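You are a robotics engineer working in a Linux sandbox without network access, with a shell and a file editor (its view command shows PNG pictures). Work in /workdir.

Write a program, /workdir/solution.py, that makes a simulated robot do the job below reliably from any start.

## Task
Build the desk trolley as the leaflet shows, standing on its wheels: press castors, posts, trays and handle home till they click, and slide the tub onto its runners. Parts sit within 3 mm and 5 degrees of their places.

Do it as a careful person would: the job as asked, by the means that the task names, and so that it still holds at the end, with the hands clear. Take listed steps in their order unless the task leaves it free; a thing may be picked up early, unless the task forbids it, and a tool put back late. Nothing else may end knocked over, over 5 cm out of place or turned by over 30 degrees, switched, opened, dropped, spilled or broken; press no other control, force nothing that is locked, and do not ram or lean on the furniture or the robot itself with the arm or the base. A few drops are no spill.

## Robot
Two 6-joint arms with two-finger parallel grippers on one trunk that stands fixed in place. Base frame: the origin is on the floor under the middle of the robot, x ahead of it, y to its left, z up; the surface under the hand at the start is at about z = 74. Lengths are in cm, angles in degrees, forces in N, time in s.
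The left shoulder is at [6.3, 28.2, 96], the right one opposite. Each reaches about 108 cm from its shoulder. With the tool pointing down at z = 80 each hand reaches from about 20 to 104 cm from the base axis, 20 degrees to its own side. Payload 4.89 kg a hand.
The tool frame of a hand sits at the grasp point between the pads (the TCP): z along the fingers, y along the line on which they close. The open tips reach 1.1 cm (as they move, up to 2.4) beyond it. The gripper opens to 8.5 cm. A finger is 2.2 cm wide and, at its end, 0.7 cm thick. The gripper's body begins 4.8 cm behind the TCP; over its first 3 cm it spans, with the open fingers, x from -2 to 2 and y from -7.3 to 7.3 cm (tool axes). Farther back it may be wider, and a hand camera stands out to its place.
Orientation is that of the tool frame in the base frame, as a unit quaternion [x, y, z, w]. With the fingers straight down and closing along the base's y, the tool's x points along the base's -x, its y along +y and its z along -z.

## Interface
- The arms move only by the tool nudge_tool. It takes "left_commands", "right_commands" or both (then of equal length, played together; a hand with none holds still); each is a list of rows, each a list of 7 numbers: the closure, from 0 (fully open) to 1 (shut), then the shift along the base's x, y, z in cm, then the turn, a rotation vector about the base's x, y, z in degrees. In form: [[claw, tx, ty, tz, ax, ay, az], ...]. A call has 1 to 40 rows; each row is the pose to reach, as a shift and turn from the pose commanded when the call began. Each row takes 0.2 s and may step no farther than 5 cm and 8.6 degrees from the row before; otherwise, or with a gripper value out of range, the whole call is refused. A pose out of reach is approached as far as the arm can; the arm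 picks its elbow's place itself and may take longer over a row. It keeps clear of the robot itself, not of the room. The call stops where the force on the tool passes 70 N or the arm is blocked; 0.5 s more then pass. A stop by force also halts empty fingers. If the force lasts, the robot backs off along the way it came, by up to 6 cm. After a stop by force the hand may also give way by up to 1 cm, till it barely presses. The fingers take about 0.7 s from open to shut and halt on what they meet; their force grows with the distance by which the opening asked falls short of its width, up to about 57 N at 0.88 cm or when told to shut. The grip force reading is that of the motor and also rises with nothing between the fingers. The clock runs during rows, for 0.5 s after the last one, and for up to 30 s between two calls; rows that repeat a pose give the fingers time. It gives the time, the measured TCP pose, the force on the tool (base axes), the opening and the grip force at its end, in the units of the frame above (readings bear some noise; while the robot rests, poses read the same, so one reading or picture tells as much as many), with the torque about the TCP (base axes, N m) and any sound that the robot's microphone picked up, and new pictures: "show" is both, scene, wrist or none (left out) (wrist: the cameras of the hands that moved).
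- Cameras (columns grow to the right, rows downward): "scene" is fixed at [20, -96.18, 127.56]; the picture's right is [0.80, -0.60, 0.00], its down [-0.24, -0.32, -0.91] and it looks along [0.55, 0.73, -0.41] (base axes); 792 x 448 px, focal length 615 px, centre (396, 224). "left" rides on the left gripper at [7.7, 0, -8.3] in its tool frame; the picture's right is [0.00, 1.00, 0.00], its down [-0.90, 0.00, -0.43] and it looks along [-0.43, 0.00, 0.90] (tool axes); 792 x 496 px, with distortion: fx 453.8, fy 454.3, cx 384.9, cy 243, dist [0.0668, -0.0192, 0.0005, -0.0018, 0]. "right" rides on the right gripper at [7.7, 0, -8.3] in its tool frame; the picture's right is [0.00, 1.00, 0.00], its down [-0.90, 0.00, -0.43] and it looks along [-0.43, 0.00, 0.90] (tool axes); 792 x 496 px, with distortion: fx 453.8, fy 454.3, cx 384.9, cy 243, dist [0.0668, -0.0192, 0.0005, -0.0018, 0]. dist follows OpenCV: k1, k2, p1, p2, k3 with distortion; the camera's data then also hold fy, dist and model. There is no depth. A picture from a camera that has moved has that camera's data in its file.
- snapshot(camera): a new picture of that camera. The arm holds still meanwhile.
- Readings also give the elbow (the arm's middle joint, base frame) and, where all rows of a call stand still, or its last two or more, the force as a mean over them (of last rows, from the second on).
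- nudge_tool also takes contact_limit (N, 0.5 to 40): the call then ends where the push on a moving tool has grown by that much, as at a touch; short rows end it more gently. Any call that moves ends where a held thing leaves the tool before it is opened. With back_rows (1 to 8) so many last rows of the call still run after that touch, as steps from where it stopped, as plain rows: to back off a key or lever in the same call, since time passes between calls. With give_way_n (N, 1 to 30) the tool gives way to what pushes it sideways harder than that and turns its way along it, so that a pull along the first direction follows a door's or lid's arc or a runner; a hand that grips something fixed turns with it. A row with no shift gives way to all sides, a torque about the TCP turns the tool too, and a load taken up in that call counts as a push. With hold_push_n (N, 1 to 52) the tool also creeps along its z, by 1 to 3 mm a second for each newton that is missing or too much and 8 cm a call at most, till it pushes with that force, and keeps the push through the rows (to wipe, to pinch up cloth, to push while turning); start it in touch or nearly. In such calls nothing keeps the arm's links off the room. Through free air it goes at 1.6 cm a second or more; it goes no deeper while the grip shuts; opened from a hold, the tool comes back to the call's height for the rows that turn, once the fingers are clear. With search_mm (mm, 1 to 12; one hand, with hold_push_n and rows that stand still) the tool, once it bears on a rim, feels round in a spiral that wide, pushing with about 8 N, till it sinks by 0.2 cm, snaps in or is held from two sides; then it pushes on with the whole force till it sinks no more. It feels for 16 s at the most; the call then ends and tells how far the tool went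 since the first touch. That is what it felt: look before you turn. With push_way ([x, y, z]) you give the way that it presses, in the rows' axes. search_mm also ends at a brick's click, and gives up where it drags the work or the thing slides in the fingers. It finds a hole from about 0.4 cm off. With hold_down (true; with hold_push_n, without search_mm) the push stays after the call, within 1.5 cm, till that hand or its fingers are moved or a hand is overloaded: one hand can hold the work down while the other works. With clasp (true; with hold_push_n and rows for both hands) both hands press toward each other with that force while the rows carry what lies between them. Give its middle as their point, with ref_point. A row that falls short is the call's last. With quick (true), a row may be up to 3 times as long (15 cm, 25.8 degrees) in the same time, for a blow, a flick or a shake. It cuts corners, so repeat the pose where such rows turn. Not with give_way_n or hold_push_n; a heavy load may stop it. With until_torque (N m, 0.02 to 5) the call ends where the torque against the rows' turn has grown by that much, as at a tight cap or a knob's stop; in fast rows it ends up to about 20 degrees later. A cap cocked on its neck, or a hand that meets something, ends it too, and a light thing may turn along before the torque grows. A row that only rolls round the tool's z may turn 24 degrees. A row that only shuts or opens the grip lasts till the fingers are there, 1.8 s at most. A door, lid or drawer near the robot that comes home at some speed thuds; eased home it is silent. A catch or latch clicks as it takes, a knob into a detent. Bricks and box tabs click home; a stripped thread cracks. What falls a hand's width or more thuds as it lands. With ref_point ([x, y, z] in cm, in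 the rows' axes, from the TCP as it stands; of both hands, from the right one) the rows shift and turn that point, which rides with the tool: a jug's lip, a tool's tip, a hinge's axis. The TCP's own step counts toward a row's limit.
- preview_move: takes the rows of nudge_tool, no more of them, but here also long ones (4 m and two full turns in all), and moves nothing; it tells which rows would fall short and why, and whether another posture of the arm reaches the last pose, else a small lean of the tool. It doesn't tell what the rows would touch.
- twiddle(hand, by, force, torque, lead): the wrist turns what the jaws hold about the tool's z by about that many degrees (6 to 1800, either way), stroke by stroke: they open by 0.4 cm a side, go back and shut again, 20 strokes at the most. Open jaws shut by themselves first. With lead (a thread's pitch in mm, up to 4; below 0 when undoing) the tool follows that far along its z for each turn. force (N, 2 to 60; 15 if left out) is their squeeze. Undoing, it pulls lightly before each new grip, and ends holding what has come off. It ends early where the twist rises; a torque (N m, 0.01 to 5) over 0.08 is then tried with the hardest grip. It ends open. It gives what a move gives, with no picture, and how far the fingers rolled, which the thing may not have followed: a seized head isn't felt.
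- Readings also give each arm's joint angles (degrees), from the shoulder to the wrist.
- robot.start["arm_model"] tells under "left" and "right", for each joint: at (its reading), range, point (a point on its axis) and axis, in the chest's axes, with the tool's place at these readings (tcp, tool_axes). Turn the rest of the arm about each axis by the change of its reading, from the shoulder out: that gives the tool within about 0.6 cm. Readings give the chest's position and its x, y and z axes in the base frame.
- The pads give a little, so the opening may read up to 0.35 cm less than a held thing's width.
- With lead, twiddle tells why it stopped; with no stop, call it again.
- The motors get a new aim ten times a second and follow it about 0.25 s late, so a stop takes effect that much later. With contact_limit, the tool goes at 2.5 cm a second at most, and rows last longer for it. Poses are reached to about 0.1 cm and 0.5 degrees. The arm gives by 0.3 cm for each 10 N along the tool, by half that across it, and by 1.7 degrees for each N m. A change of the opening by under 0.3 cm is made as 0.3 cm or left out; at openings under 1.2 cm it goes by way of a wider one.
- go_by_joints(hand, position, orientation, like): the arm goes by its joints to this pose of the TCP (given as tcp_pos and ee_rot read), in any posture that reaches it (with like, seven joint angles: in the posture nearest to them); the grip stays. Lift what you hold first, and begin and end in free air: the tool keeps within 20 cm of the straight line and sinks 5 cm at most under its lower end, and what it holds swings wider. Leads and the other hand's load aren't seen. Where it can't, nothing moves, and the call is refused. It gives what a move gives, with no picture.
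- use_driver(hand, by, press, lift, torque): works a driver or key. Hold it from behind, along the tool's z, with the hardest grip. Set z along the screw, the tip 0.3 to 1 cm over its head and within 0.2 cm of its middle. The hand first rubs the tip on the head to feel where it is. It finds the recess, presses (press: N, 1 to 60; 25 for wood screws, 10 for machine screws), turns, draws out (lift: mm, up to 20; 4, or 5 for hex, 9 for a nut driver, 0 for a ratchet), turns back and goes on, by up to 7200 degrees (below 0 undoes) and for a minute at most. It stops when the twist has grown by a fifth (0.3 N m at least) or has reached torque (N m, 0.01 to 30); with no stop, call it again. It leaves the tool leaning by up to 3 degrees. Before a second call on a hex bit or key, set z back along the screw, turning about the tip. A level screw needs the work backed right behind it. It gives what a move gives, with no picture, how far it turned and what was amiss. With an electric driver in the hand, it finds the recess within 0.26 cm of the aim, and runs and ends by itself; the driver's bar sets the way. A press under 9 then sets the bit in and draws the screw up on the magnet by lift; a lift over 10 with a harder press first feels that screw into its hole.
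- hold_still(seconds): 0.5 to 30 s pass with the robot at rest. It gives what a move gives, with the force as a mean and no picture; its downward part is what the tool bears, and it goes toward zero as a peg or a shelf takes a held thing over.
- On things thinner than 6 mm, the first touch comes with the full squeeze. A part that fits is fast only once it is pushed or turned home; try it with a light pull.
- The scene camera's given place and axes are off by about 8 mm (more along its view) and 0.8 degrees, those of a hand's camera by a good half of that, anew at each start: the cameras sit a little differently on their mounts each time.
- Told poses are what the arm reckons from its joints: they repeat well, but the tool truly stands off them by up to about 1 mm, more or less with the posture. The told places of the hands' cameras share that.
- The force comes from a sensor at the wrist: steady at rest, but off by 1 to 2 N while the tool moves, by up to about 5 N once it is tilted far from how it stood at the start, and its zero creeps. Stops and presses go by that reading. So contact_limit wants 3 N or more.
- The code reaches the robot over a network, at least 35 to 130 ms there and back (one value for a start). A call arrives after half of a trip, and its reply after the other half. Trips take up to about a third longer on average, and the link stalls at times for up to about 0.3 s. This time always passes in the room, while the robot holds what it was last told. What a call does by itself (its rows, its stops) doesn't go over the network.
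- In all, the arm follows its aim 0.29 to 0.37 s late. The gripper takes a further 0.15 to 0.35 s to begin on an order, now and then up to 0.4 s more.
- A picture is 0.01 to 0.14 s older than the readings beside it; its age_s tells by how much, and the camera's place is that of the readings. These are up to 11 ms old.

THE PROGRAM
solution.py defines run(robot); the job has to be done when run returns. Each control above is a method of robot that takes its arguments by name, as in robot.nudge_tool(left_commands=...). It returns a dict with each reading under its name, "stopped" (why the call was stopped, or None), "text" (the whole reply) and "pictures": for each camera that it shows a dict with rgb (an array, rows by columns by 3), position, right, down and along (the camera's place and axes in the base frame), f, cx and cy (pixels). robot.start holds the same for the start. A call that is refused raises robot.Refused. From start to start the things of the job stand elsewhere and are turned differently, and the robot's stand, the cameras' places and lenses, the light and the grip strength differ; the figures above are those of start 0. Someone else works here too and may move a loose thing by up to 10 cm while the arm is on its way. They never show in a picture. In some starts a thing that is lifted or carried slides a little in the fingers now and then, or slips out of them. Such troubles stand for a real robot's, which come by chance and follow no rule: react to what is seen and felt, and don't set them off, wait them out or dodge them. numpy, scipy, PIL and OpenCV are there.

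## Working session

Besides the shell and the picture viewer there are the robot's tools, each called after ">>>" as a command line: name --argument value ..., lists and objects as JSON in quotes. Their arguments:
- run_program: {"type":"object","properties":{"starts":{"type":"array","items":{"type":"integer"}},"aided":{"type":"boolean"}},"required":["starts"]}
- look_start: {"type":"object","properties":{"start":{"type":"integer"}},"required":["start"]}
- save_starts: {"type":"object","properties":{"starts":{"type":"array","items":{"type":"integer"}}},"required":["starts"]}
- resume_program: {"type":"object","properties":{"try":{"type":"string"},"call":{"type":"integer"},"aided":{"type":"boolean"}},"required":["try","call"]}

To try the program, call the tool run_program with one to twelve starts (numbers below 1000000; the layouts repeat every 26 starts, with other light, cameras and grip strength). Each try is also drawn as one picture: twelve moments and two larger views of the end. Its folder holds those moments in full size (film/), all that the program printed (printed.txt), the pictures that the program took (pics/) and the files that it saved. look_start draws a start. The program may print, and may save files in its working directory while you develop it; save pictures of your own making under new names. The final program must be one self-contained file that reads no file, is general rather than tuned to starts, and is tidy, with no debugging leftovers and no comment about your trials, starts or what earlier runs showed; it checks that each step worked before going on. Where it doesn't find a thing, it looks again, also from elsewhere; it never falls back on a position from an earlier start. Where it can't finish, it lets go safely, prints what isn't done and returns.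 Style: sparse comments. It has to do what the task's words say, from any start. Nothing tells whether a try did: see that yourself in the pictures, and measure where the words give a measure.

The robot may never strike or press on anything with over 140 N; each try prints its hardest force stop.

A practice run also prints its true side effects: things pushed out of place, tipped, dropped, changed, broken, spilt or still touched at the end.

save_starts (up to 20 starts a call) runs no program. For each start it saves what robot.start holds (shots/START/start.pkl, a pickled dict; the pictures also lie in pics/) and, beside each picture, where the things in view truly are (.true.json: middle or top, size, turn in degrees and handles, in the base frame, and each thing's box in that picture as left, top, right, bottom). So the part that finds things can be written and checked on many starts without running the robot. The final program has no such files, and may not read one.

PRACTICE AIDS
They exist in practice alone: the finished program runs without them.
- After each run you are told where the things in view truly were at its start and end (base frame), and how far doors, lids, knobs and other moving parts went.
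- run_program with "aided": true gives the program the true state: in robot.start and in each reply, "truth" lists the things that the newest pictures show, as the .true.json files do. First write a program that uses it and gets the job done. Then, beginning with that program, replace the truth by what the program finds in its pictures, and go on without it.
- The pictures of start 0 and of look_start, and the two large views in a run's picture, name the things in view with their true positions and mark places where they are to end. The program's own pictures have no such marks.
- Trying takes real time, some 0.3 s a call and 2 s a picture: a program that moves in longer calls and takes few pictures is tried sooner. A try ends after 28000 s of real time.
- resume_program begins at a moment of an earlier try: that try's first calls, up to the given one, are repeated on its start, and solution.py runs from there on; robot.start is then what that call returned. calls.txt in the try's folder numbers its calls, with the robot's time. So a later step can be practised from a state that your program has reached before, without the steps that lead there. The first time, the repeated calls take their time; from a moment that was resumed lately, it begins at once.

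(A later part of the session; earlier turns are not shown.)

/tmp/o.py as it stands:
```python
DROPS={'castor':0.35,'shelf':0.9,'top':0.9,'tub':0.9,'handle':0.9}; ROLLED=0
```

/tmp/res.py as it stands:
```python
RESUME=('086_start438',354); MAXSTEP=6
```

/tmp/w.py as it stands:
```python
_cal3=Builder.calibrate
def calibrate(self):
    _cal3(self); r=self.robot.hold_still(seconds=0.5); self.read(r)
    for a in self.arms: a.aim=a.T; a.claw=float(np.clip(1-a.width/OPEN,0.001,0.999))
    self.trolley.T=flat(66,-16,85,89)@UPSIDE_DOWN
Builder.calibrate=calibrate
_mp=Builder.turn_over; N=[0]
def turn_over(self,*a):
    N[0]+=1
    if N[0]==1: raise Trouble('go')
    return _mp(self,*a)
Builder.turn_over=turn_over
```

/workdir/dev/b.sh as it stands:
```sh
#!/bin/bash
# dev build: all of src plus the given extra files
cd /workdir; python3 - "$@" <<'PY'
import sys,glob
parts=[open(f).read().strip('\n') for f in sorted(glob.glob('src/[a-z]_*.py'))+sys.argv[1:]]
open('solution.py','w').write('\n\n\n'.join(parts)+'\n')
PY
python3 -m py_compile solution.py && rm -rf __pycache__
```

```bash
cd /workdir; dev/b.sh dev/rec.py /tmp/res.py /tmp/w.py; cat dev/drop2.py; cat dev/r.sh
```

```text
# practice only: lets go of parts while they are carried, to exercise the recovery
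DROPS={'post':0.6}; ROLLED=0.5
DROPPED=set(); RNG=[]; FUSE=[None]
_take=Builder.take
def take(self,arm,thing,grasp):
    _take(self,arm,thing,grasp)
    if not RNG: RNG.append(np.random.default_rng(int(abs(arm.T[:3,3].sum())*1000))); RNG.append(RNG[0].random()<ROLLED); log('ROLLED',RNG[1])
    self.rolled|=RNG[1]; FUSE[0]=None
    if STEP[0] not in DROPPED:
        DROPPED.add(STEP[0])
        if RNG[0].random()<DROPS.get(thing.name,0): FUSE[0]=int(RNG[0].integers(2,18))
Builder.take=take
_f2=Builder.follow
def follow(self,arm,poses,**k):
    poses=list(poses)
    if FUSE[0] is not None and arm.load and not k:
        if FUSE[0]<len(poses)-1:
            n=FUSE[0]; FUSE[0]=None; thing=arm.load; w=arm.width
            if n: _f2(self,arm,poses[:n])
            log('DROP',show(thing)); arm.claw=1-(w+1.2)/OPEN
            _f2(self,arm,poses[n:n+3]); self.spread(arm,0); log('   still held?',arm.width)
            return _f2(self,arm,poses[n+3:])
        FUSE[0]-=len(poses)-1
    return _f2(self,arm,poses,**k)
Builder.follow=follow
_m2=Builder.measure
def measure(self,*a,**k): FUSE[0]=None; return _m2(self,*a,**k)
Builder.measure=measure
TRUTH={}
_look2=Mover.look
def look(self,arm):
    v=_look2(self,arm)
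    for t in self.robot.last.get('truth') or []:
        if t.get('centre') is not None: TRUTH[t['name'],tuple(np.round(t['centre']))]=t
    return v
Mover.look=look
_rec=Builder.recover
def recover(self):
    TRUTH.clear()
    try: _rec(self)
    finally:
        ts=[(n.split()[-1],t['centre'],t.get('yaw'),t.get('tilt')) for (n,_),t in TRUTH.items()]
        log('     TRUE posts',sum(t[0]=='post' for t in ts),[t for t in ts if t[0]=='base' or t[0] in DROPS and not (t[0]=='post' and (t[3] or 0)<3 and min(abs(t[1][2]-z) for z in (79.5,85.4,95.5))<0.3)])
Builder.recover=recover
#!/bin/bash
# build for resume: r.sh RUN CALL ['python statements']
cd /workdir; echo "RESUME=('$(basename runs/$1*)',$2); $3" > /tmp/res.py; dev/b.sh dev/rec.py /tmp/res.py
```

>>> resume_program --try "086_start438" --call 389

```text
start 438: the program ran to its end; ended at 880 s after 108 calls; force stops 0; side effects: none; picture: runs/090_start438/film.png
truly, at the start (base frame, cm): desk trolley base middle [76.5, -16.5, 75.3], turned -90.0 degrees; small hanging tub middle [66.3, -62.2, 75.8], turned -152.0 degrees; small castor middle [62.6, -23.1, 74.7], turned 59.0 degrees; small castor middle [61.0, -27.6, 74.7], turned -142.0 degrees; small castor middle [57.3, -47.7, 74.7], turned -103.0 degrees; small castor middle [58.2, -1.4, 74.7], turned -70.0 degrees; short post middle [62.6, 28.5, 79.5], turned -89.0 degrees; short post middle [62.7, 23.5, 79.5], turned -89.0 degrees; short post middle [62.7, 18.5, 79.5], turned -89.0 degrees; short post middle [62.8, 13.5, 79.5], turned -89.0 degrees; desk trolley shelf middle [85.6, 21.6, 75.3], turned 117.0 degrees; desk trolley top middle [91.8, -54.3, 75.8], turned 83.0 degrees; small push handle middle [76.1, -0.9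, 78.3], turned -86.0 degrees; short post middle [68.0, 28.6, 79.5], turned -89.0 degrees; short post middle [68.1, 23.6, 79.5], turned -89.0 degrees; short post middle [68.1, 18.6, 79.5], turned -89.0 degrees
truly, at the end (base frame, cm): desk trolley base middle [73.9, -17.2, 80.4], turned 90.0 degrees; small hanging tub middle [66.3, -62.2, 75.8], turned -152.0 degrees; short post middle [62.6, 28.5, 79.5], turned -89.0 degrees; short post middle [62.7, 23.5, 79.5], turned -89.0 degrees; short post middle [62.7, 18.5, 79.5], turned -89.0 degrees; short post middle [62.8, 13.5, 79.5], turned -89.0 degrees; desk trolley shelf middle [85.6, 21.6, 75.3], turned 117.0 degrees; desk trolley top middle [91.8, -54.3, 75.8], turned 83.0 degrees; small push handle middle [76.1, -0.9, 78.3], turned -86.0 degrees; short post middle [68.0, 28.6, 79.5], turned -89.0 degrees; short post middle [68.1, 23.6, 79.5], turned -89.0 degrees; short post middle [68.1, 18.6, 79.5], turned -89.0 degrees; short post middle [79.6, -26.4, 85.4], turned 75.0 degrees; small castor hood middle [68.7, -7.6, 76.2], turned to 104.0 degrees (shut 0.0, open 360.0); small castor hood middle [68.8, -26.0, 76.2], turned to 178.7 degrees (shut 0.0, open 360.0); small castor wheel middle [68.9, -7.5, 75.5], turned to -25.3 degrees (shut 0.0, open 360.0)
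truly, parts that move: small castor hood turns from 0 (shut) to 360 (open) degrees: 181 at the start, -225.6 to 186.6 on the way, -219.3 at the end; small castor wheel turns from 0 (shut) to 360 (open) degrees: 56.4 at the start, -34 to 73.7 on the way, -25.3 at the end; small castor hood turns from 0 (shut) to 360 (open) degrees: 106.3 at the start, 106.3 to 106.3 on the way, 106.3 at the end; small castor hood turns from 0 (shut) to 360 (open) degrees: 181 at the start, 181 to 181 on the way, 181 at the end; small castor hood turns from 0 (shut) to 360 (open) degrees: 111.2 at the start, 104 to 111.2 on the way, 104 at the end; small castor hood turns from 0 (shut) to 360 (open) degrees: 183.7 at the start, 183.7 to 183.7 on the way, 183.7 at the end; small castor hood turns from 0 (shut) to 360 (open) degrees: 181.1 at the start, 175.5 to 181.2 on the way, 178.6 at the end; small castor hood turns from 0 (shut) to 360 (open) degrees: 108.3 at the start, 103.3 to 108.4 on the way, 104 at the end
go
```

```bash
cd /workdir; echo "DROPS={'base':1}; ROLLED=0; MAXSTEP=6" > /tmp/o.py; dev/b.sh dev/rec.py dev/drop2.py /tmp/o.py
```

```text
(no output)
```

>>> run_program --starts '[1,3,5,7,9,11,13,15,17,19]' --aided true

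```text
start 1: the program ran to its end; ended at 630 s after 343 calls; force stops 0; side effects: none; picture: runs/091_start1/film.png
truly, at the start (base frame, cm): desk trolley base middle [86.5, -11.5, 75.3], turned -90.0 degrees; small hanging tub middle [78.9, -60.9, 75.8], turned 1.0 degrees; small castor middle [74.2, -17.1, 74.7], turned -139.0 degrees; small castor middle [82.9, -43.4, 74.7], turned -149.0 degrees; small castor middle [70.7, -10.1, 74.7], turned 41.0 degrees; short post middle [72.2, 31.8, 79.5], turned -80.0 degrees; short post middle [73.0, 26.9, 79.5], turned -80.0 degrees; short post middle [73.9, 22.0, 79.5], turned -80.0 degrees; short post middle [74.7, 17.0, 79.5], turned -80.0 degrees; desk trolley shelf middle [95.5, 31.6, 75.3], turned -105.0 degrees; desk trolley top middle [97.8, -44.2, 75.8], turned -81.0 degrees; small push handle middle [99.2, -0.3, 75.7], turned 176.0 degrees; short post middle [77.5, 32.7, 79.5], turned -80.0 degrees; short post middle [78.3, 27.8, 79.5], turned -80.0 degrees; short post middle [79.2, 22.9, 79.5], turned -80.0 degrees; short post middle [80.0, 18.0, 79.5], turned -80.0 degrees
truly, at the end (base frame, cm): desk trolley base middle [83.8, -11.4, 80.4], turned 90.0 degrees; small hanging tub middle [78.9, -60.9, 75.8], turned 1.0 degrees; small castor middle [78.1, -20.6, 78.2], turned -142.0 degrees; small castor middle [89.5, -20.5, 78.2], turned -49.0 degrees; short post middle [72.2, 31.8, 79.5], turned -80.0 degrees; short post middle [73.0, 26.9, 79.5], turned -80.0 degrees; short post middle [73.9, 22.0, 79.5], turned -80.0 degrees; short post middle [74.7, 17.0, 79.5], turned -80.0 degrees; desk trolley shelf middle [95.5, 31.6, 75.3], turned -105.0 degrees; desk trolley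 top middle [97.8, -44.2, 75.8], turned -81.0 degrees; small push handle middle [91.7, 11.4, 75.7], turned 176.0 degrees; short post middle [77.5, 32.7, 79.5], turned -80.0 degrees; short post middle [78.3, 27.8, 79.5], turned -80.0 degrees; short post middle [79.2, 22.9, 79.5], turned -80.0 degrees; short post middle [89.5, -20.5, 85.4], turned -35.0 degrees; small castor hood middle [89.7, -19.8, 76.2], turned to -124.1 degrees (shut 0.0, open 360.0)
truly, parts that move: small castor hood turns from 0 (shut) to 360 (open) degrees: -124.1 at the start, -124.1 to -124.1 on the way, -124.1 at the end

start 3: the program ran to its end; ended at 608 s after 329 calls; force stops 0; side effects: none; picture: runs/091_start3/film.png
truly, at the start (base frame, cm): desk trolley base middle [81.5, -6.5, 75.3], turned -90.0 degrees; small hanging tub middle [69.8, -50.0, 75.8], turned 84.0 degrees; small castor middle [63.5, -6.1, 74.7], turned 136.0 degrees; small castor middle [69.2, -17.7, 74.7], turned -13.0 degrees; small castor middle [94.4, -25.0, 74.7], turned -105.0 degrees; short post middle [66.6, 38.8, 79.5], turned -96.0 degrees; short post middle [66.1, 33.8, 79.5], turned -96.0 degrees; short post middle [65.5, 28.9, 79.5], turned -96.0 degrees; short post middle [64.9, 23.9, 79.5], turned -96.0 degrees; desk trolley shelf middle [91.0, 33.7, 75.3], turned -139.0 degrees; desk trolley top middle [92.1, -41.1, 75.8], turned -17.0 degrees; small push handle middle [95.2, 1.0, 75.7], turned 163.0 degrees; short post middle [72.0, 38.2, 79.5], turned -96.0 degrees; short post middle [71.4, 33.2, 79.5], turned -96.0 degrees; short post middle [70.9, 28.3, 79.5], turned -96.0 degrees; short post middle [70.3, 23.3, 79.5], turned -96.0 degrees
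truly, at the end (base frame, cm): desk trolley base middle [78.6, -6.5, 80.4], turned 90.0 degrees; small hanging tub middle [69.8, -50.0, 75.8], turned 84.0 degrees; small castor middle [73.0, -15.8, 78.2], turned -141.0 degrees; small castor middle [84.4, -15.7, 78.2], turned -50.0 degrees; short post middle [66.6, 38.8, 79.5], turned -96.0 degrees; short post middle [66.1, 33.8, 79.5], turned -96.0 degrees; short post middle [65.5, 28.9, 79.5], turned -96.0 degrees; short post middle [64.9, 23.9, 79.5], turned -96.0 degrees; desk trolley shelf middle [91.0, 33.7, 75.3], turned -139.0 degrees; desk trolley top middle [92.1, -41.1, 75.8], turned -17.0 degrees; small push handle middle [93.7, -26.8, 75.7], turned 74.0 degrees; short post middle [72.0, 38.2, 79.5], turned -96.0 degrees; short post middle [71.4, 33.2, 79.5], turned -96.0 degrees; short post middle [70.9, 28.3, 79.5], turned -96.0 degrees; short post middle [84.3, -15.7, 85.4], turned 8.0 degrees; small castor hood middle [84.6, -15.0, 76.2], turned to -123.1 degrees (shut 0.0, open 360.0)
truly, parts that move: small castor hood turns from 0 (shut) to 360 (open) degrees: 9.1 at the start, -123.1 to 95 on the way, -123.1 at the end

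start 5: the program ran to its end; ended at 607 s after 333 calls; force stops 0; side effects: none; picture: runs/091_start5/film.png
truly, at the start (base frame, cm): 
truly, at the end (base frame, cm): desk trolley base middle [78.5, -6.6, 80.4], turned 90.0 degrees; small hanging tub middle [72.6, -45.7, 75.8], turned -60.0 degrees; small castor middle [72.8, -15.8, 78.2], turned -134.0 degrees; small castor middle [84.2, -15.8, 78.2], turned -47.0 degrees; short post middle [67.1, 30.7, 79.5], turned -87.0 degrees; short post middle [67.3, 25.7, 79.5], turned -87.0 degrees; short post middle [67.6, 20.7, 79.5], turned -87.0 degrees; desk trolley shelf middle [93.6, 34.7, 75.3], turned 127.0 degrees; desk trolley top middle [97.0, -40.1, 75.8], turned -173.0 degrees; small push handle middle [92.0, 14.1, 75.7], turned -95.0 degrees; short post middle [72.5, 31.0, 79.5], turned -87.0 degrees; short post middle [72.7, 26.0, 79.5], turned -87.0 degrees; short post middle [84.2, -15.8, 85.4], turned -57.0 degrees; small castor hood middle [84.6, -16.4, 76.2], turned to 15.7 degrees (shut 0.0, open 360.0); small castor wheel middle [84.6, -16.6, 75.5], turned to 10.2 degrees (shut 0.0, open 360.0); small castor hood middle [72.5, -15.2, 76.2], turned to 107.3 degrees (shut 0.0, open 360.0)
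truly, parts that move: small castor wheel turns from 0 (shut) to 360 (open) degrees: 46.2 at the start, 10.2 to 46.3 on the way, 10.2 at the end; small castor hood turns from 0 (shut) to 360 (open) degrees: 100.6 at the start, 9.8 to 110.7 on the way, 15.7 at the end; small castor hood turns from 0 (shut) to 360 (open) degrees: 15.7 at the start, 15.7 to 15.7 on the way, 15.7 at the end; small castor hood turns from 0 (shut) to 360 (open) degrees: 107.3 at the start, 107.3 to 107.3 on the way, 107.3 at the end

start 7: the program ran to its end; ended at 813 s after 423 calls; force stops 0; side effects: none; picture: runs/091_start7/film.png
truly, at the start (base frame, cm): desk trolley base middle [81.5, -6.5, 75.3], turned -90.0 degrees; small hanging tub middle [70.2, -48.2, 75.8], turned 65.0 degrees; small castor middle [66.2, -1.3, 74.7], turned -55.0 degrees; small castor middle [68.6, 4.2, 74.6], turned 99.0 degrees; small castor middle [78.3, -23.9, 74.7], turned 96.0 degrees; small castor middle [92.6, -6.7, 75.3], turned -164.0 degrees; short post middle [63.7, 35.4, 79.5], turned -85.0 degrees; short post middle [64.2, 30.5, 79.5], turned -85.0 degrees; short post middle [64.6, 25.5, 79.5], turned -85.0 degrees; short post middle [65.1, 20.5, 79.5], turned -85.0 degrees; desk trolley shelf middle [99.2, 21.8, 75.3], turned -5.0 degrees; desk trolley top middle [89.0, -39.6, 75.8], turned -86.0 degrees; small push handle middle [82.2, 14.8, 75.9], turned -168.0 degrees; short post middle [69.1, 35.9, 79.5], turned -85.0 degrees; short post middle [69.6, 30.9, 79.5], turned -85.0 degrees; short post middle [70.0, 26.0, 79.5], turned -85.0 degrees
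truly, at the end (base frame, cm): desk trolley base middle [48.9, -15.8, 6.4], turned -154.0 degrees; small hanging tub middle [70.2, -48.2, 75.8], turned 65.0 degrees; short post middle [63.7, 35.4, 79.5], turned -85.0 degrees; short post middle [64.2, 30.5, 79.5], turned -85.0 degrees; short post middle [64.6, 25.5, 79.5], turned -85.0 degrees; short post middle [65.1, 20.5, 79.5], turned -85.0 degrees; desk trolley shelf middle [99.2, 21.8, 75.3], turned -5.0 degrees; desk trolley top middle [89.0, -39.6, 75.8], turned -86.0 degrees; small push handle middle [82.2, 14.8, 75.9], turned -168.0 degrees; short post middle [69.1, 35.9, 79.5], turned -85.0 degrees; short post middle [69.6, 30.9, 79.5], turned -85.0 degrees; short post middle [70.0, 26.0, 79.5], turned -85.0 degrees; short post middle [70.5, 21.0, 79.5], turned -85.0 degrees; post block middle [67.1, 28.2, 74.9], turned -85.0 degrees; castor block middle [69.5, -27.0, 74.8], turned -90.0 degrees
the base slipped out of the fingers
the trolley is not in view
the trolley is not in view
the trolley is not in view
the trolley is not in view
the trolley is not in view
the trolley is not in view
Not done: 8 x post, 1 x shelf, 1 x top, 1 x handle, 1 x tub

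start 9: the program ran to its end; ended at 840 s after 425 calls; force stops 0; side effects: none; picture: runs/091_start9/film.png
truly, at the start (base frame, cm): desk trolley base middle [76.5, -6.5, 75.3], turned -90.0 degrees; small hanging tub middle [65.5, -45.9, 75.8], turned -122.0 degrees; small castor middle [86.1, -22.2, 75.3], turned -124.0 degrees; small castor middle [56.9, -26.7, 74.7], turned 112.0 degrees; small castor middle [65.1, -8.3, 74.7], turned 83.0 degrees; short post middle [60.0, 34.6, 79.5], turned -83.0 degrees; short post middle [60.7, 29.7, 79.5], turned -83.0 degrees; short post middle [61.3, 24.7, 79.5], turned -83.0 degrees; short post middle [62.0, 19.8, 79.5], turned -83.0 degrees; desk trolley shelf middle [82.9, 29.5, 75.3], turned 108.0 degrees; desk trolley top middle [85.5, -36.8, 75.8], turned -106.0 degrees; small push handle middle [61.8, 6.2, 76.0], turned 18.0 degrees; short post middle [65.4, 35.3, 79.5], turned -83.0 degrees; short post middle [66.0, 30.4, 79.5], turned -83.0 degrees; short post middle [66.7, 25.4, 79.5], turned -83.0 degrees; short post middle [67.3, 20.4, 79.5], turned -83.0 degrees
truly, at the end (base frame, cm): desk trolley base middle [73.5, -6.9, 80.4], turned 90.0 degrees; small hanging tub middle [65.5, -45.9, 75.8], turned -122.0 degrees; short post middle [60.0, 34.6, 79.5], turned -83.0 degrees; short post middle [60.7, 29.7, 79.5], turned -83.0 degrees; short post middle [61.3, 24.7, 79.5], turned -83.0 degrees; short post middle [62.0, 19.8, 79.5], turned -83.0 degrees; desk trolley shelf middle [82.9, 29.5, 75.3], turned 108.0 degrees; desk trolley top middle [85.5, -37.0, 75.8], turned -105.0 degrees; small push handle middle [101.1, 31.0, 75.7], turned 34.0 degrees; short post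 middle [66.7, 25.4, 79.5], turned -83.0 degrees; short post middle [79.2, -16.1, 85.4], turned 95.0 degrees; small castor hood middle [67.8, -15.4, 76.2], turned to 94.0 degrees (shut 0.0, open 360.0); small castor wheel middle [67.9, -15.2, 75.5], turned to -161.6 degrees (shut 0.0, open 360.0); small castor wheel middle [67.3, 3.0, 75.5], turned to -91.0 degrees (shut 0.0, open 360.0); small castor hood middle [78.6, -15.6, 76.2], turned to -183.6 degrees (shut 0.0, open 360.0); small castor wheel middle [78.5, -15.5, 75.5], turned to -2.5 degrees (shut 0.0, open 360.0)
truly, parts that move: small castor wheel turns from 0 (shut) to 360 (open) degrees: 2.2 at the start, -163.7 to 78.2 on the way, -161.6 at the end; small castor hood turns from 0 (shut) to 360 (open) degrees: -5.2 at the start, -181.9 to 83.9 on the way, 3.7 at the end; small castor hood turns from 0 (shut) to 360 (open) degrees: 94 at the start, 94 to 94 on the way, 94 at the end; small castor wheel turns from 0 (shut) to 360 (open) degrees: -161.6 at the start, -161.6 to -161.6 on the way, -161.6 at the end; small castor wheel turns from 0 (shut) to 360 (open) degrees: -91 at the start, -91 to -91 on the way, -91 at the end; small castor hood turns from 0 (shut) to 360 (open) degrees: -183.6 at the start, -183.6 to -183.6 on the way, -183.6 at the end; small castor wheel turns from 0 (shut) to 360 (open) degrees: -2.5 at the start, -2.5 to -2.5 on the way, -2.5 at the end
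the base slipped out of the fingers
the trolley is not in view

start 11: the program ran to its end; ended at 626 s after 336 calls; force stops 0; side effects: none; picture: runs/091_start11/film.png
truly, at the start (base frame, cm): desk trolley base middle [86.5, -6.5, 75.3], turned -90.0 degrees; small hanging tub middle [81.3, -46.9, 75.8], turned -81.0 degrees; small castor middle [73.0, -16.8, 74.7], turned 162.0 degrees; small castor middle [75.6, -6.2, 74.7], turned -92.0 degrees; short post middle [73.6, 38.6, 79.5], turned -89.0 degrees; short post middle [73.8, 33.6, 79.5], turned -89.0 degrees; short post middle [73.9, 28.6, 79.5], turned -89.0 degrees; short post middle [74.0, 23.6, 79.5], turned -89.0 degrees; desk trolley shelf middle [97.1, 28.4, 75.3], turned -102.0 degrees; desk trolley top middle [105.2, -42.0, 75.8], turned -150.0 degrees; small push handle middle [67.7, 5.1, 75.4], turned -130.0 degrees; short post middle [79.0, 38.7, 79.5], turned -89.0 degrees; short post middle [79.2, 33.7, 79.5], turned -89.0 degrees; short post middle [79.3, 28.7, 79.5], turned -89.0 degrees; short post middle [79.4, 23.7, 79.5], turned -89.0 degrees; post block middle [76.5, 31.2, 74.9], turned -89.0 degrees
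truly, at the end (base frame, cm): desk trolley base middle [83.9, -6.4, 80.4], turned 90.0 degrees; small hanging tub middle [81.3, -46.9, 75.8], turned -81.0 degrees; small castor middle [89.6, -15.6, 78.2], turned -43.0 degrees; small castor middle [78.2, -15.6, 78.2], turned -142.0 degrees; short post middle [73.6, 38.6, 79.5], turned -89.0 degrees; short post middle [73.8, 33.6, 79.5], turned -89.0 degrees; short post middle [73.9, 28.6, 79.5], turned -89.0 degrees; short post middle [89.6, -15.6, 85.4], turned -28.0 degrees; desk trolley shelf middle [97.1, 28.4, 75.3], turned -102.0 degrees; desk trolley top middle [105.2, -42.0, 75.8], turned -150.0 degrees; small push handle middle [92.0, 46.9, 75.7], turned 103.0 degrees; short post middle [79.0, 38.7, 79.5], turned -89.0 degrees; short post middle [79.2, 33.7, 79.5], turned -89.0 degrees; short post middle [79.3, 28.7, 79.5], turned -89.0 degrees; short post middle [79.4, 23.7, 79.5], turned -89.0 degrees; small castor hood middle [89.8, -15.0, 76.2], turned to -110.8 degrees (shut 0.0, open 360.0)
truly, parts that move: small castor wheel turns from 0 (shut) to 360 (open) degrees: -0.2 at the start, -1 to 73.4 on the way, 3.1 at the end; small castor hood turns from 0 (shut) to 360 (open) degrees: 0 at the start, -110.8 to 96.5 on the way, -110.8 at the end

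start 13: the program ran to its end; ended at 759 s after 413 calls; force stops 0; side effects: dt base on the floor; dt castor1 on the floor; dt castor2 on the floor; dt castor3 on the floor; dt castor4 on the floor; picture: runs/091_start13/film.png
truly, at the start (base frame, cm): desk trolley base middle [86.5, -16.5, 75.3], turned -90.0 degrees; small hanging tub middle [73.9, -53.4, 75.8], turned -91.0 degrees; small castor middle [83.6, -32.2, 74.7], turned -125.0 degrees; small castor middle [69.0, -22.9, 74.7], turned -106.0 degrees; small castor middle [72.1, -63.1, 74.7], turned -174.0 degrees; small castor middle [87.7, -31.6, 74.7], turned 74.0 degrees; short post middle [75.3, 24.0, 79.5], turned -103.0 degrees; short post middle [74.2, 19.2, 79.5], turned -103.0 degrees; short post middle [73.1, 14.3, 79.5], turned -103.0 degrees; short post middle [72.0, 9.4, 79.5], turned -103.0 degrees; desk trolley shelf middle [93.2, 19.5, 75.3], turned 93.0 degrees; desk trolley top middle [94.4, -55.3, 75.8], turned 88.0 degrees; small push handle middle [82.3, -0.9, 78.3], turned -89.0 degrees; short post middle [80.5, 22.8, 79.5], turned -103.0 degrees; short post middle [79.4, 18.0, 79.5], turned -103.0 degrees; short post middle [78.3, 13.1, 79.5], turned -103.0 degrees
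truly, at the end (base frame, cm): desk trolley base middle [13.7, 128.3, 1.3], turned 91.0 degrees; small hanging tub middle [73.9, -53.4, 75.8], turned -91.0 degrees; short post middle [75.3, 24.0, 79.5], turned -103.0 degrees; short post middle [74.2, 19.2, 79.5], turned -103.0 degrees; short post middle [73.1, 14.3, 79.5], turned -103.0 degrees; short post middle [72.0, 9.4, 79.5], turned -103.0 degrees; desk trolley shelf middle [93.2, 19.5, 75.3], turned 93.0 degrees; desk trolley top middle [94.4, -55.3, 75.8], turned 88.0 degrees; small push handle middle [82.3, -0.9, 78.3], turned -89.0 degrees; short post middle [80.5, 22.8, 79.5], turned -103.0 degrees; short post middle [79.4, 18.0, 79.5], turned -103.0 degrees; short post middle [78.3, 13.1, 79.5], turned -103.0 degrees; short post middle [77.2, 8.2, 79.5], turned -103.0 degrees; castor block middle [74.5, -37.0, 74.8], turned -90.0 degrees
truly, parts that move: small castor hood turns from 0 (shut) to 360 (open) degrees: 0 at the start, 0 to 0 on the way, -0 at the end; small castor wheel turns from 0 (shut) to 360 (open) degrees: 3.5 at the start, -1 to 30 on the way, 0.5 at the end
the base slipped out of the fingers
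the trolley is not in view
the trolley is not in view
the trolley is not in view
the trolley is not in view
the trolley is not in view
the trolley is not in view
Not done: 8 x post, 1 x shelf, 1 x top, 1 x handle, 1 x tub

start 15: the program ran to its end; ended at 2200 s after 1169 calls; force stops 0; side effects: none; picture: runs/091_start15/film.png
truly, at the start (base frame, cm): desk trolley base middle [81.5, -11.5, 75.3], turned -90.0 degrees; small hanging tub middle [70.2, -52.6, 75.8], turned -83.0 degrees; small castor middle [93.1, -15.8, 74.7], turned -114.0 degrees; small castor middle [91.1, -25.5, 74.7], turned 54.0 degrees; small castor middle [65.5, -9.8, 74.7], turned 95.0 degrees; small castor middle [69.1, -21.6, 74.6], turned -69.0 degrees; short post middle [66.1, 33.6, 79.5], turned -78.0 degrees; short post middle [67.2, 28.7, 79.5], turned -78.0 degrees; short post middle [68.2, 23.8, 79.5], turned -78.0 degrees; short post middle [69.3, 18.9, 79.5], turned -78.0 degrees; desk trolley shelf middle [96.5, 29.2, 75.3], turned 53.0 degrees; desk trolley top middle [91.8, -49.9, 75.8], turned -16.0 degrees; small push handle middle [63.8, 5.1, 75.7], turned -163.0 degrees; short post middle [71.4, 34.7, 79.5], turned -78.0 degrees; short post middle [72.4, 29.8, 79.5], turned -78.0 degrees; short post middle [73.5, 24.9, 79.5], turned -78.0 degrees
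truly, at the end (base frame, cm): desk trolley base middle [62.3, -7.4, 75.3], turned 145.0 degrees; small hanging tub middle [70.2, -52.6, 75.8], turned -83.0 degrees; small castor middle [66.5, -17.3, 77.5], turned -73.0 degrees; small castor middle [51.5, -6.7, 77.4], turned -177.0 degrees; small castor middle [58.1, 2.6, 77.4], turned 100.0 degrees; small castor middle [73.1, -8.0, 77.5], turned -85.0 degrees; short post middle [66.1, 33.6, 79.5], turned -78.0 degrees; short post middle [67.2, 28.7, 79.5], turned -78.0 degrees; short post middle [68.2, 23.8, 79.5], turned -78.0 degrees; short post middle [69.3, 18.9, 79.5], turned -78.0 degrees; desk trolley shelf middle [96.5, 29.2, 75.3], turned 53.0 degrees; desk trolley top middle [91.8, -49.9, 75.8], turned -16.0 degrees; small push handle middle [87.2, 12.8, 75.7], turned -129.0 degrees; short post middle [71.4, 34.7, 79.5], turned -78.0 degrees; short post middle [72.4, 29.8, 79.5], turned -78.0 degrees; short post middle [73.5, 24.9, 79.5], turned -78.0 degrees
the castor or the trolley is not where it was
the base can't be turned over
the base can't be turned over
the base can't be turned over
the base can't be turned over
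the base can't be turned over
the base can't be turned over
the base can't be turned over
Not done: 8 x post, 1 x shelf, 1 x top, 1 x handle, 1 x tub

start 17: the program ran to its end; ended at 599 s after 326 calls; force stops 0; side effects: none; picture: runs/091_start17/film.png
truly, at the start (base frame, cm): desk trolley base middle [86.5, -1.5, 75.3], turned -90.0 degrees; small hanging tub middle [73.9, -50.7, 75.8], turned -167.0 degrees; small castor middle [75.7, -3.7, 74.7], turned -77.0 degrees; small castor middle [77.5, -33.6, 74.7], turned -139.0 degrees; small castor middle [65.1, -23.4, 74.6], turned 19.0 degrees; small castor middle [70.1, 0.1, 74.7], turned -80.0 degrees; short post middle [71.2, 42.9, 79.5], turned -96.0 degrees; short post middle [70.7, 37.9, 79.5], turned -96.0 degrees; short post middle [70.2, 32.9, 79.5], turned -96.0 degrees; short post middle [69.7, 28.0, 79.5], turned -96.0 degrees; desk trolley shelf middle [98.2, 36.1, 75.3], turned 68.0 degrees; desk trolley top middle [95.1, -29.7, 75.8], turned -22.0 degrees; small push handle middle [101.7, 9.6, 75.7], turned -22.0 degrees; short post middle [76.6, 42.3, 79.5], turned -96.0 degrees; short post middle [76.1, 37.4, 79.5], turned -96.0 degrees; short post middle [75.6, 32.4, 79.5], turned -96.0 degrees
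truly, at the end (base frame, cm): desk trolley base middle [83.7, -1.4, 80.4], turned 90.0 degrees; small hanging tub middle [73.9, -50.7, 75.8], turned -167.0 degrees; short post middle [71.2, 42.9, 79.5], turned -96.0 degrees; short post middle [70.7, 37.9, 79.5], turned -96.0 degrees; short post middle [70.3, 32.9, 79.5], turned -96.0 degrees; short post middle [69.8, 28.0, 79.5], turned -96.0 degrees; desk trolley shelf middle [98.2, 36.1, 75.3], turned 68.0 degrees; desk trolley top middle [95.1, -29.7, 75.8], turned -22.0 degrees; small push handle middle [106.7, 20.7, 75.7], turned -22.0 degrees; short post middle [76.6, 42.4, 79.5], turned -96.0 degrees; short post middle [76.1, 37.4, 79.5], turned -96.0 degrees; short post middle [75.6, 32.4, 79.5], turned -96.0 degrees; short post middle [89.3, -10.6, 85.4], turned 159.0 degrees; small castor hood middle [77.5, -10.0, 76.2], turned to 96.9 degrees (shut 0.0, open 360.0); small castor wheel middle [77.4, -9.8, 75.5], turned to -5.1 degrees (shut 0.0, open 360.0); small castor hood middle [89.8, 8.4, 76.2], turned to -20.0 degrees (shut 0.0, open 360.0)
truly, parts that move: small castor hood turns from 0 (shut) to 360 (open) degrees: 96.9 at the start, 96.9 to 96.9 on the way, 96.9 at the end; small castor wheel turns from 0 (shut) to 360 (open) degrees: -5.1 at the start, -5.1 to -5.1 on the way, -5.1 at the end; small castor hood turns from 0 (shut) to 360 (open) degrees: -20 at the start, -20 to -20 on the way, -20 at the end

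start 19: the program ran to its end; ended at 842 s after 442 calls; force stops 0; side effects: dt base on the floor; dt castor1 on the floor; dt castor2 on the floor; dt castor3 on the floor; dt castor4 on the floor; picture: runs/091_start19/film.png
truly, at the start (base frame, cm): desk trolley base middle [81.5, -11.5, 75.3], turned -90.0 degrees; small hanging tub middle [69.4, -57.5, 75.8], turned 13.0 degrees; small castor middle [71.4, -46.4, 74.6], turned -30.0 degrees; small castor middle [63.0, -42.7, 74.7], turned 131.0 degrees; small castor middle [85.7, -31.9, 74.7], turned 105.0 degrees; small castor middle [69.3, -19.8, 74.7], turned -113.0 degrees; short post middle [67.7, 27.1, 79.5], turned -91.0 degrees; short post middle [67.6, 22.1, 79.5], turned -91.0 degrees; short post middle [67.5, 17.1, 79.5], turned -91.0 degrees; short post middle [67.4, 12.1, 79.5], turned -91.0 degrees; desk trolley shelf middle [97.8, 22.6, 75.3], turned 90.0 degrees; desk trolley top middle [87.8, -46.1, 75.8], turned 93.0 degrees; small push handle middle [83.9, 4.1, 75.7], turned -92.0 degrees; short post middle [73.1, 27.0, 79.5], turned -91.0 degrees; short post middle [73.0, 22.0, 79.5], turned -91.0 degrees; short post middle [72.9, 17.0, 79.5], turned -91.0 degrees
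truly, at the end (base frame, cm): desk trolley base middle [33.6, 36.8, 1.3], turned 107.0 degrees; small hanging tub middle [72.8, -62.4, 75.8], turned 15.0 degrees; short post middle [67.7, 27.1, 79.5], turned -91.0 degrees; short post middle [67.6, 22.1, 79.5], turned -91.0 degrees; short post middle [67.5, 17.1, 79.5], turned -91.0 degrees; short post middle [67.4, 12.1, 79.5], turned -91.0 degrees; desk trolley shelf middle [97.8, 22.6, 75.3], turned 90.0 degrees; desk trolley top middle [87.8, -46.1, 75.8], turned 93.0 degrees; small push handle middle [84.0, 4.1, 75.7], turned -93.0 degrees; short post middle [73.1, 27.0, 79.5], turned -91.0 degrees; short post middle [73.0, 22.0, 79.5], turned -91.0 degrees; short post middle [72.9, 17.0, 79.5], turned -91.0 degrees; short post middle [72.8, 12.0, 79.5], turned -91.0 degrees; castor block middle [69.5, -32.0, 74.8], turned -90.0 degrees
truly, parts that move: small castor wheel turns from 0 (shut) to 360 (open) degrees: -0.8 at the start, -1.2 to 77.6 on the way, 48.1 at the end; small castor hood turns from 0 (shut) to 360 (open) degrees: 0 at the start, 0 to 0 on the way, 0 at the end
the base slipped out of the fingers
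the trolley is not in view
the trolley is not in view
the trolley is not in view
the trolley is not in view
the trolley is not in view
the trolley is not in view
Not done: 8 x post, 1 x shelf, 1 x top, 1 x handle, 1 x tub
```

```bash
cd /workdir/runs; for s in 1 3 5 7 9 11 13 17 19; do echo "--- $s"; grep -A400 '== step 5' 091_start$s/log.txt | grep -E 'DROP|still held|!!|thud|set_down|take_stock|free_base|TRUE' | cut -c1-200 | head -8; done; echo; grep -A70 '== step 5' 091_start15/log.txt | cut -c1-230
```

```text
--- 1
[223 p53 50s] set_down right (94.32 11.02 76.53 y175.6 t133.6)
[287 p59 54s] set_down left (75.60 -11.27 79.08 y-90.0 t0.0)
[306 p61 54s] set_down left (83.60 -11.18 79.08 y-90.0 t0.0)
--- 3
[231 p54 50s] set_down right (92.93 -29.43 76.52 y73.1 t133.2)
[275 p58 53s] set_down left (71.40 -6.41 79.08 y-90.0 t0.0)
[293 p60 54s] set_down left (78.40 -6.26 79.08 y-90.0 t0.0)
--- 5
[238 p54 51s] set_down left (92.19 16.73 76.49 y-94.6 t132.8)
[280 p58 55s] set_down left (70.40 -6.46 79.08 y-90.0 t0.0)
[299 p60 55s] set_down left (78.40 -6.48 79.08 y-90.0 t0.0)
--- 7
[260 p58 67s] DROP base(71.85 -7.23 89.65 y90.0 t135.0)
[261 p58 67s]    heard: thud
[262 p58 67s] !! carry_base the base slipped out of the fingers pics [57] scores [0.86]
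[264 p58 67s]    heard: thud, thud
[292 p70 79s] !! take_stock the trolley is not in view pics [65, 66, 64, 58] scores [0.23]
[292 p70 79s]      TRUE posts 8 [('base', [48.9, -15.8, 6.4], -154.0, 0)]
[318 p82 91s] !! take_stock the trolley is not in view pics [77, 78, 76, 70] scores [0.17]
[318 p82 91s]      TRUE posts 8 [('base', [48.9, -15.8, 6.4], -154.0, 0)]
--- 9
[253 p58 65s] set_down left (98.04 29.11 75.22 y32.8 t100.8)
[296 p61 69s] !! carry_base the base slipped out of the fingers pics [60] scores [0.88]
[326 p73 81s] !! take_stock the trolley is not in view pics [61, 72, 62, 67] scores [0.21]
[326 p73 81s]      TRUE posts 8 [('base', [82.4, -16.8, 80.4], 94.0, 0)]
[352 p85 88s]    take_stock -> base(82.41 -16.78 79.08 y-86.4 t0.0) shelf(82.89 29.52 74.01 y108.5 t0.0) top(85.42 -36.96 75.12 y-105.5 t0.0) tub(65.45 -45.91 74.09 y57.9 t0.1) handle(98.88 29.56 76.5
[352 p85 88s]      TRUE posts 8 [('base', [82.4, -16.8, 80.4], 94.0, 0)]
[362 p86 88s] set_down right (73.60 -6.78 79.08 y-90.0 t0.0)
--- 11
[235 p54 55s] set_down left (92.49 44.04 76.47 y94.8 t124.7)
[281 p58 58s] set_down left (76.60 -6.32 79.08 y-90.0 t0.0)
[298 p60 59s] set_down left (83.60 -6.39 79.08 y-90.0 t0.0)
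--- 13
[249 p52 47s] DROP base(77.37 -16.76 89.59 y89.3 t167.3)
[250 p52 47s]    heard: thud
[251 p52 47s] !! carry_base the base slipped out of the fingers pics [51] scores [0.82]
[269 p58 48s]    heard: thud, thud, thud, thud
[270 p58 48s]    heard: thud, thud, thud
[281 p64 62s] !! take_stock the trolley is not in view pics [57, 63, 62, 56] scores [0.16]
[281 p64 62s]      TRUE posts 8 [('base', [44.9, 51.2, 101.8], -47.0, 77), ('base', [13.7, 128.3, 1.3], 91.0, 180)]
[308 p76 75s] !! take_stock the trolley is not in view pics [75, 69, 74, 71] scores [0.15]
--- 17
[226 p54 49s] set_down left (104.24 21.68 76.49 y-22.2 t133.0)
[269 p58 51s] set_down left (76.60 -1.39 79.08 y-90.0 t0.0)
[288 p60 52s] set_down left (83.60 -1.38 79.08 y-90.0 t0.0)
--- 19
[279 p60 70s] DROP base(72.18 -11.35 91.47 y90.4 t179.0)
[281 p60 70s] !! carry_base the base slipped out of the fingers pics [59] scores [0.86]
[284 p60 70s]    heard: thud, thud, thud
[311 p72 83s] !! take_stock the trolley is not in view pics [66, 60, 67, 61] scores [0.12]
[311 p72 83s]      TRUE posts 8 [('base', [33.6, 36.8, 1.3], 107.0, 180)]
[337 p84 95s] !! take_stock the trolley is not in view pics [72, 79, 78, 73] scores [0.09]
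[337 p84 95s]      TRUE posts 8 [('base', [33.6, 36.8, 1.3], 107.0, 180)]
[363 p96 106s] !! take_stock the trolley is not in view pics [89, 95, 94, 84] scores [0.16]

[348 p82 76s] == step 5 wall 643
[348 p82 76s] turn_over
[348 p82 76s] clear_way
[348 p82 77s] clear_away handle(67.83 10.59 77.09 y-174.5 t141.3) lane(59.40 -12.24 74.00 y0.0 t0.0)
[354 p85 77s]    examine -> handle(67.85 10.60 77.11 y-174.9 t140.9) pics [82, 84, 83] scores [0.78]
[361 p86 78s]    approach -> left handle(67.81 10.64 77.13 y-174.7 t140.9) G(w2.0 o3.4 c0.42) tool (66.25 16.22 78.65 y-174.7 t158.7) pics [85] scores [0.73]
[363 p86 78s]    close -> 2.03
[364 p86 78s] put_aside left  None
[364 p86 78s] set_down left (88.61 14.50 77.01 y-129.7 t140.9)
[369 p86 79s]    STOP row 12 (left hand): touch; the  [83.56, 17.37, 78.49] [0.0, 0.7, 0.5]
[369 p86 79s]    relax (83.54 17.40 78.62 y-129.4 t159.3) [ 1.  -1.  -0.6] True
[373 p86 79s] carry_base  
[373 p86 79s] drag 
[373 p86 79s] rub base(65.73 -3.24 76.57 y-0.9 t179.9)  
[383 p87 79s]    approach -> left base(65.78 -3.16 76.55 y-0.3 t179.9) G(w6.0 o6.0 c0.00) tool (65.74 -3.14 79.06 y-0.3 t179.6) pics [86] scores [0.92]
[386 p87 79s]    bear_on -> (65.78 -3.18 78.57 y-0.3 t179.6) [-2.2  1.6  9.9]
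[387 p87 79s]    TEXT left hand : row 9 (row 9: joint 6 at its end (1 is at the shoulder); short by 0.2 cm and 4.0 degrees) [65.68, -5.63, 78.45] [28.6, 49.2, 0.0, 73.4, 122.8, 90.5, -174.7]
[392 p87 79s]    SHORT left (65.62 -5.64 85.58 y-23.3 t179.4) -> (65.41 -6.18 95.64 y-113.6 t174.6) at (65.42 -6.33 95.09 y-114.2 t174.7) other (46.02 -45.93 103.98 y-170.2 t170.0)
[393 p88 81s]    locate_trolley -> base(65.97 -4.62 76.61 y-11.8 t180.0) pics [87] scores [0.95]
[393 p88 81s] clear_way
[393 p88 81s] carry_base  
[393 p88 81s] drag 
[393 p88 81s] rub base(65.97 -4.62 76.61 y-11.8 t180.0)  
[399 p89 81s]    approach -> left base(65.95 -4.62 76.55 y-11.8 t180.0) G(w6.0 o6.0 c0.00) tool (65.97 -4.64 78.99 y-56.5 t179.9) pics [88] scores [0.88]
[401 p89 81s]    bear_on -> (65.99 -4.64 78.58 y-56.5 t179.9) [-1.7  1.3  7.6]
[406 p90 82s]    locate_trolley -> base(62.32 -8.00 76.61 y-17.4 t180.0) pics [89] scores [0.15]
[406 p90 82s] clear_way
[406 p90 82s] carry_base  
[406 p90 83s] drag 
[406 p90 83s] rub base(62.32 -8.00 76.61 y-17.4 t180.0)  
[410 p91 83s]    approach -> left base(62.33 -7.99 76.56 y-17.4 t179.9) G(w6.0 o6.0 c0.00) tool (62.27 -8.03 79.08 y-62.5 t179.9) pics [90] scores [0.88]
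[413 p91 83s]    bear_on -> (62.29 -8.00 78.58 y-62.5 t179.9) [-2.3  1.7 10.1]
[418 p92 84s]    locate_trolley -> base(62.77 -7.61 76.61 y-20.7 t180.0) pics [91] scores [0.16]
[418 p92 84s] clear_way
[418 p92 84s] carry_base  
[418 p92 84s] drag 
[418 p92 84s] rub base(62.77 -7.61 76.61 y-20.7 t180.0)  
[424 p93 85s]    approach -> left base(62.75 -7.63 76.58 y-20.7 t179.9) G(w6.0 o6.0 c0.00) tool (62.76 -7.55 79.09 y-65.8 t179.6) pics [92] scores [0.87]
[427 p93 85s]    bear_on -> (62.76 -7.55 78.59 y-65.8 t179.7) [-2.  2. 10.]
[432 p94 86s]    locate_trolley -> base(62.84 -7.55 76.61 y-21.8 t180.0) pics [93] scores [0.14]
[432 p94 86s] clear_way
[432 p94 86s] carry_base  
[432 p94 86s] drag 
[432 p94 86s] rub base(62.84 -7.55 76.61 y-21.8 t180.0)  
[439 p95 86s]    approach -> left base(62.82 -7.56 76.58 y-21.7 t179.9) G(w6.0 o6.0 c0.00) tool (62.84 -7.57 79.13 y-67.0 t180.0) pics [94] scores [0.88]
[442 p95 86s]    bear_on -> (62.86 -7.58 78.57 y-67.0 t179.9) [-2.1  2.1 10. ]
[448 p96 87s]    locate_trolley -> base(62.87 -7.51 76.60 y-22.4 t180.0) pics [95] scores [0.11]
[448 p96 87s] clear_way
[448 p96 87s] carry_base  
[448 p96 88s] drag 
[448 p96 88s] rub base(62.87 -7.51 76.60 y-22.4 t180.0)  
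[455 p97 88s]    approach -> left base(62.85 -7.49 76.59 y-22.4 t179.9) G(w6.0 o6.0 c0.00) tool (62.84 -7.42 79.12 y-67.3 t180.0) pics [96] scores [0.87]
[458 p97 88s]    bear_on -> (62.89 -7.40 78.58 y-67.3 t179.8) [-2.7  2.  10.2]
[463 p98 89s]    locate_trolley -> base(62.87 -7.49 76.61 y-23.3 t180.0) pics [97] scores [0.12]
[463 p98 89s] !! turn_over the base can't be turned over pics [97] scores [0.12]
[463 p98 89s] recover
[491 p110 93s]    take_stock -> base(62.88 -7.52 76.62 y-23.2 t180.0) shelf(96.59 29.17 74.00 y52.9 t0.0) top(91.88 -49.90 75.13 y-15.8 t0.0) tub(70.31 -52.61 74.03 y97.5 t0.1) handle(88.73 14.70 77.03 y-129.4 t140.8) 3 8
[491 p110 93s]      TRUE posts 8 [('base', [62.8, -7.5, 75.3], 157.0, 180)]
[491 p110 93s] turn_over
[491 p110 93s] clear_way
[491 p110 94s] carry_base  
[491 p110 94s] drag 
[491 p110 94s] rub base(62.88 -7.52 76.62 y-23.2 t180.0)  
[498 p111 94s]    approach -> left base(62.83 -7.51 76.59 y-23.2 t179.8) G(w6.0 o6.0 c0.00) tool (62.78 -7.61 79.10 y-68.5 t179.8) pics [110] scores [0.88]
[501 p111 94s]    bear_on -> (62.86 -7.57 78.57 y-68.5 t179.9) [-0.5  0.1 11.1]
[506 p112 95s]    locate_trolley -> base(62.91 -7.35 76.61 y-23.9 t180.0) pics [111] scores [0.12]
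[506 p112 95s] clear_way
[506 p112 95s] carry_base  
[506 p112 95s] drag 
[506 p112 95s] rub base(62.91 -7.35 76.61 y-23.9 t180.0)  
[512 p113 96s]    approach -> left base(62.90 -7.35 76.60 y-24.0 t179.9) G(w6.0 o6.0 c0.00) tool (62.89 -7.29 79.02 y-69.3 t179.9) pics [112] scores [0.87]
```

```bash
cd /workdir/runs; grep -B400 '== step 5' 091_start15/log.txt | cut -c1-230 | grep -v -E 'dip|relax|close ->' | tail -60
```

```text
[55 p26 32s]    take_stock -> base(81.52 -11.51 76.62 y90.0 t179.8) shelf(96.59 29.19 74.03 y52.9 t0.0) top(91.88 -49.88 75.10 y-15.9 t0.0) tub(70.30 -52.67 73.99 y97.4 t0.0) handle(66.33 5.92 76.47 y-162.6 t132.9) castor(93.00 -1
[55 p26 32s] == step 1 wall 193
[55 p26 32s] mount_castor [-9.2  5.7  0. ]
[62 p29 35s]    examine -> castor(91.35 -25.20 75.04 y55.8 t51.9) pics [27, 26, 28] scores [0.63]
[69 p30 35s]    approach -> right castor(91.36 -25.19 74.95 y54.3 t51.6) G(w2.7 o4.2 c-0.00) tool (92.78 -23.17 77.03 y-125.7 t176.6) pics [29] scores [0.75]
[71 p30 35s] ROLLED False
[80 p32 36s]    measure -> castor(87.30 -20.82 81.24 y-44.0 t0.8) base(81.54 -11.53 76.62 y90.0 t179.9) hold [ 1.69 -0.06  3.09] swing -26.1 pics [30, 31] scores [0.66, 0.82]
[89 p32 36s]    insert -> [-0.   -0.05  0.14] [0.4 0.1 0.4] tool (87.37 -20.93 81.60 y133.1 t155.0)
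[93 p32 36s]    heard: snap
[96 p32 36s] == step 2 wall 266
[96 p32 36s] mount_castor [-9.2 -5.7  0. ]
[103 p35 39s]    examine -> castor(65.50 -9.46 75.02 y96.7 t51.8) pics [32, 33, 34] scores [0.63]
[109 p36 39s]    approach -> right castor(65.51 -9.55 74.88 y95.1 t50.4) G(w2.7 o4.2 c-0.00) tool (65.33 -7.13 77.02 y94.6 t177.8) pics [35] scores [0.76]
[119 p38 40s]    measure -> castor(75.79 -20.79 81.17 y-135.3 t0.7) base(81.79 -11.43 76.60 y89.2 t179.7) hold [0.25 0.01 3.87] swing -9.6 pics [36, 37] scores [0.79, 0.77]
[128 p38 40s]    insert -> [ 0.02 -0.03  0.13] [ 0.6 -0.2  0.7] tool (74.93 -21.52 81.63 y-135.5 t155.0)
[132 p38 40s]    heard: snap
[135 p38 40s] == step 3 wall 322
[135 p38 40s] mount_castor [9.2 5.7 0. ]
[143 p41 43s]    examine -> castor(92.96 -16.05 75.01 y-113.6 t52.5) pics [38, 40, 39] scores [0.74]
[143 p41 44s] make_room castor(92.96 -16.05 75.01 y-113.6 t52.5)
[143 p41 45s] drag 
[143 p41 45s] rub base(81.79 -11.43 76.60 y89.2 t179.7)  
[151 p42 45s]    approach -> right base(81.82 -11.46 76.62 y89.3 t179.8) G(w6.0 o6.0 c0.00) tool (81.81 -11.42 79.13 y89.4 t179.6) pics [41] scores [0.86]
[154 p42 45s]    bear_on -> (81.83 -11.42 78.46 y89.4 t179.7) [-1.2 -0.8  7.7]
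[159 p43 45s]    locate_trolley -> base(80.17 -8.46 76.64 y89.4 t179.9) pics [42] scores [0.86]
[166 p46 47s]    examine -> castor(92.98 -16.03 75.02 y-113.9 t52.6) pics [43, 45, 44] scores [0.72]
[174 p47 48s]    approach -> right castor(93.02 -16.14 75.05 y-113.9 t51.1) G(w2.7 o4.2 c2.60) tool (91.69 -20.05 77.20 y66.0 t127.8) pics [46] scores [0.73]
[185 p49 49s]    measure -> castor(85.83 0.67 80.95 y42.9 t1.5) base(80.11 -8.28 76.61 y89.4 t179.8) hold [1.97 0.06 4.21] swing -26.8 pics [47, 48] scores [0.75, 0.79]
[193 p49 49s]    STOP row 5 (right hand): touch; the  [85.2, 0.4, 83.29] [-1.8, 0.4, -0.7]
[199 p51 50s]    measure -> castor(85.94 0.81 81.22 y44.5 t0.4) base(79.92 -8.42 76.64 y89.4 t179.8) hold [1.95 0.01 4.24] swing -10.9 pics [49, 50] scores [0.77, 0.79]
[208 p51 50s]    insert -> [ 0.01 -0.01  0.14] [0.9 0.1 1.1] tool (85.68 0.78 82.73 y-133.8 t155.4)
[213 p51 50s]    heard: snap
[216 p51 50s] == step 4 wall 429
[216 p51 50s] mount_castor [ 9.2 -5.7  0. ]
[224 p54 55s]    examine -> castor(69.46 -21.42 74.85 y-69.5 t66.6) pics [52, 51, 53] scores [0.78]
[233 p55 56s]    approach -> left castor(69.43 -21.41 74.80 y-68.4 t66.4) G(w3.1 o4.6 c1.40) tool (71.22 -21.13 78.00 y23.3 t166.4) pics [54] scores [0.8]
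[244 p57 57s]    measure -> castor(74.42 0.88 81.04 y150.7 t4.5) base(80.09 -8.42 76.60 y90.0 t179.7) hold [-2.4  -1.05  2.73]  pics [55, 56] scores [0.73, 0.81]
[249 p59 58s]    measure -> castor(74.40 0.82 79.99 y150.8 t0.9) base(80.08 -8.45 76.60 y89.9 t179.7) hold [-2.39 -1.06  2.68]  pics [57, 58] scores [0.73, 0.81]
[255 p59 58s]    insert -> [-0.11  0.06  0.18] [ 0.5 -0.2  3.1] tool (74.63 2.94 81.12 y-104.7 t104.5)
[268 p61 59s] !! measure the castor or the trolley is not where it was pics [59, 60] scores [0.72, 0.09]
[268 p61 59s] recover
[274 p64 61s] put_aside left
[274 p64 61s] set_down left (83.56 15.22 74.80 y156.6 t66.4)
[278 p64 61s]    STOP row 12 (left hand): touch; the  [82.67, 13.45, 77.9] [0.2, -0.2, 1.2]
[312 p76 72s]    take_stock -> base(65.68 -3.23 76.60 y-1.0 t180.0) shelf(96.58 29.18 74.02 y52.9 t0.0) top(91.89 -49.89 75.12 y-15.9 t0.0) tub(70.29 -52.63 74.02 y97.4 t0.1) handle(67.83 10.59 77.09 y-174.5 t141.3) castor(83.80 1
[312 p76 72s]      TRUE posts 8 [('base', [64.8, -2.7, 76.8], 167.0, 171), ('base', [65.7, -3.3, 75.3], 179.0, 180)]
[312 p76 72s] mount_castor [ 9.2 -5.7  0. ]
[319 p79 75s]    examine -> castor(83.76 14.90 74.87 y150.2 t67.0) pics [77, 76, 78] scores [0.77]
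[327 p80 76s]    approach -> right castor(83.72 14.84 74.94 y151.1 t68.2) G(w3.1 o4.6 c1.20) tool (81.86 12.34 77.46 y-126.4 t145.6) pics [79] scores [0.72]
[337 p82 76s]    measure -> castor(75.02 2.28 81.22 y44.3 t0.9) base(65.73 -3.24 76.57 y-0.9 t179.9) hold [-1.33 -0.86  3.81]  pics [80, 81] scores [0.8, 0.87]
[342 p82 76s]    insert -> [0.   0.11 0.12] [ 0.8  0.2 -0.1] tool (76.38 2.31 81.92 y133.5 t146.0)
[345 p82 76s]    heard: snap
[348 p82 76s] == step 5 wall 643
```

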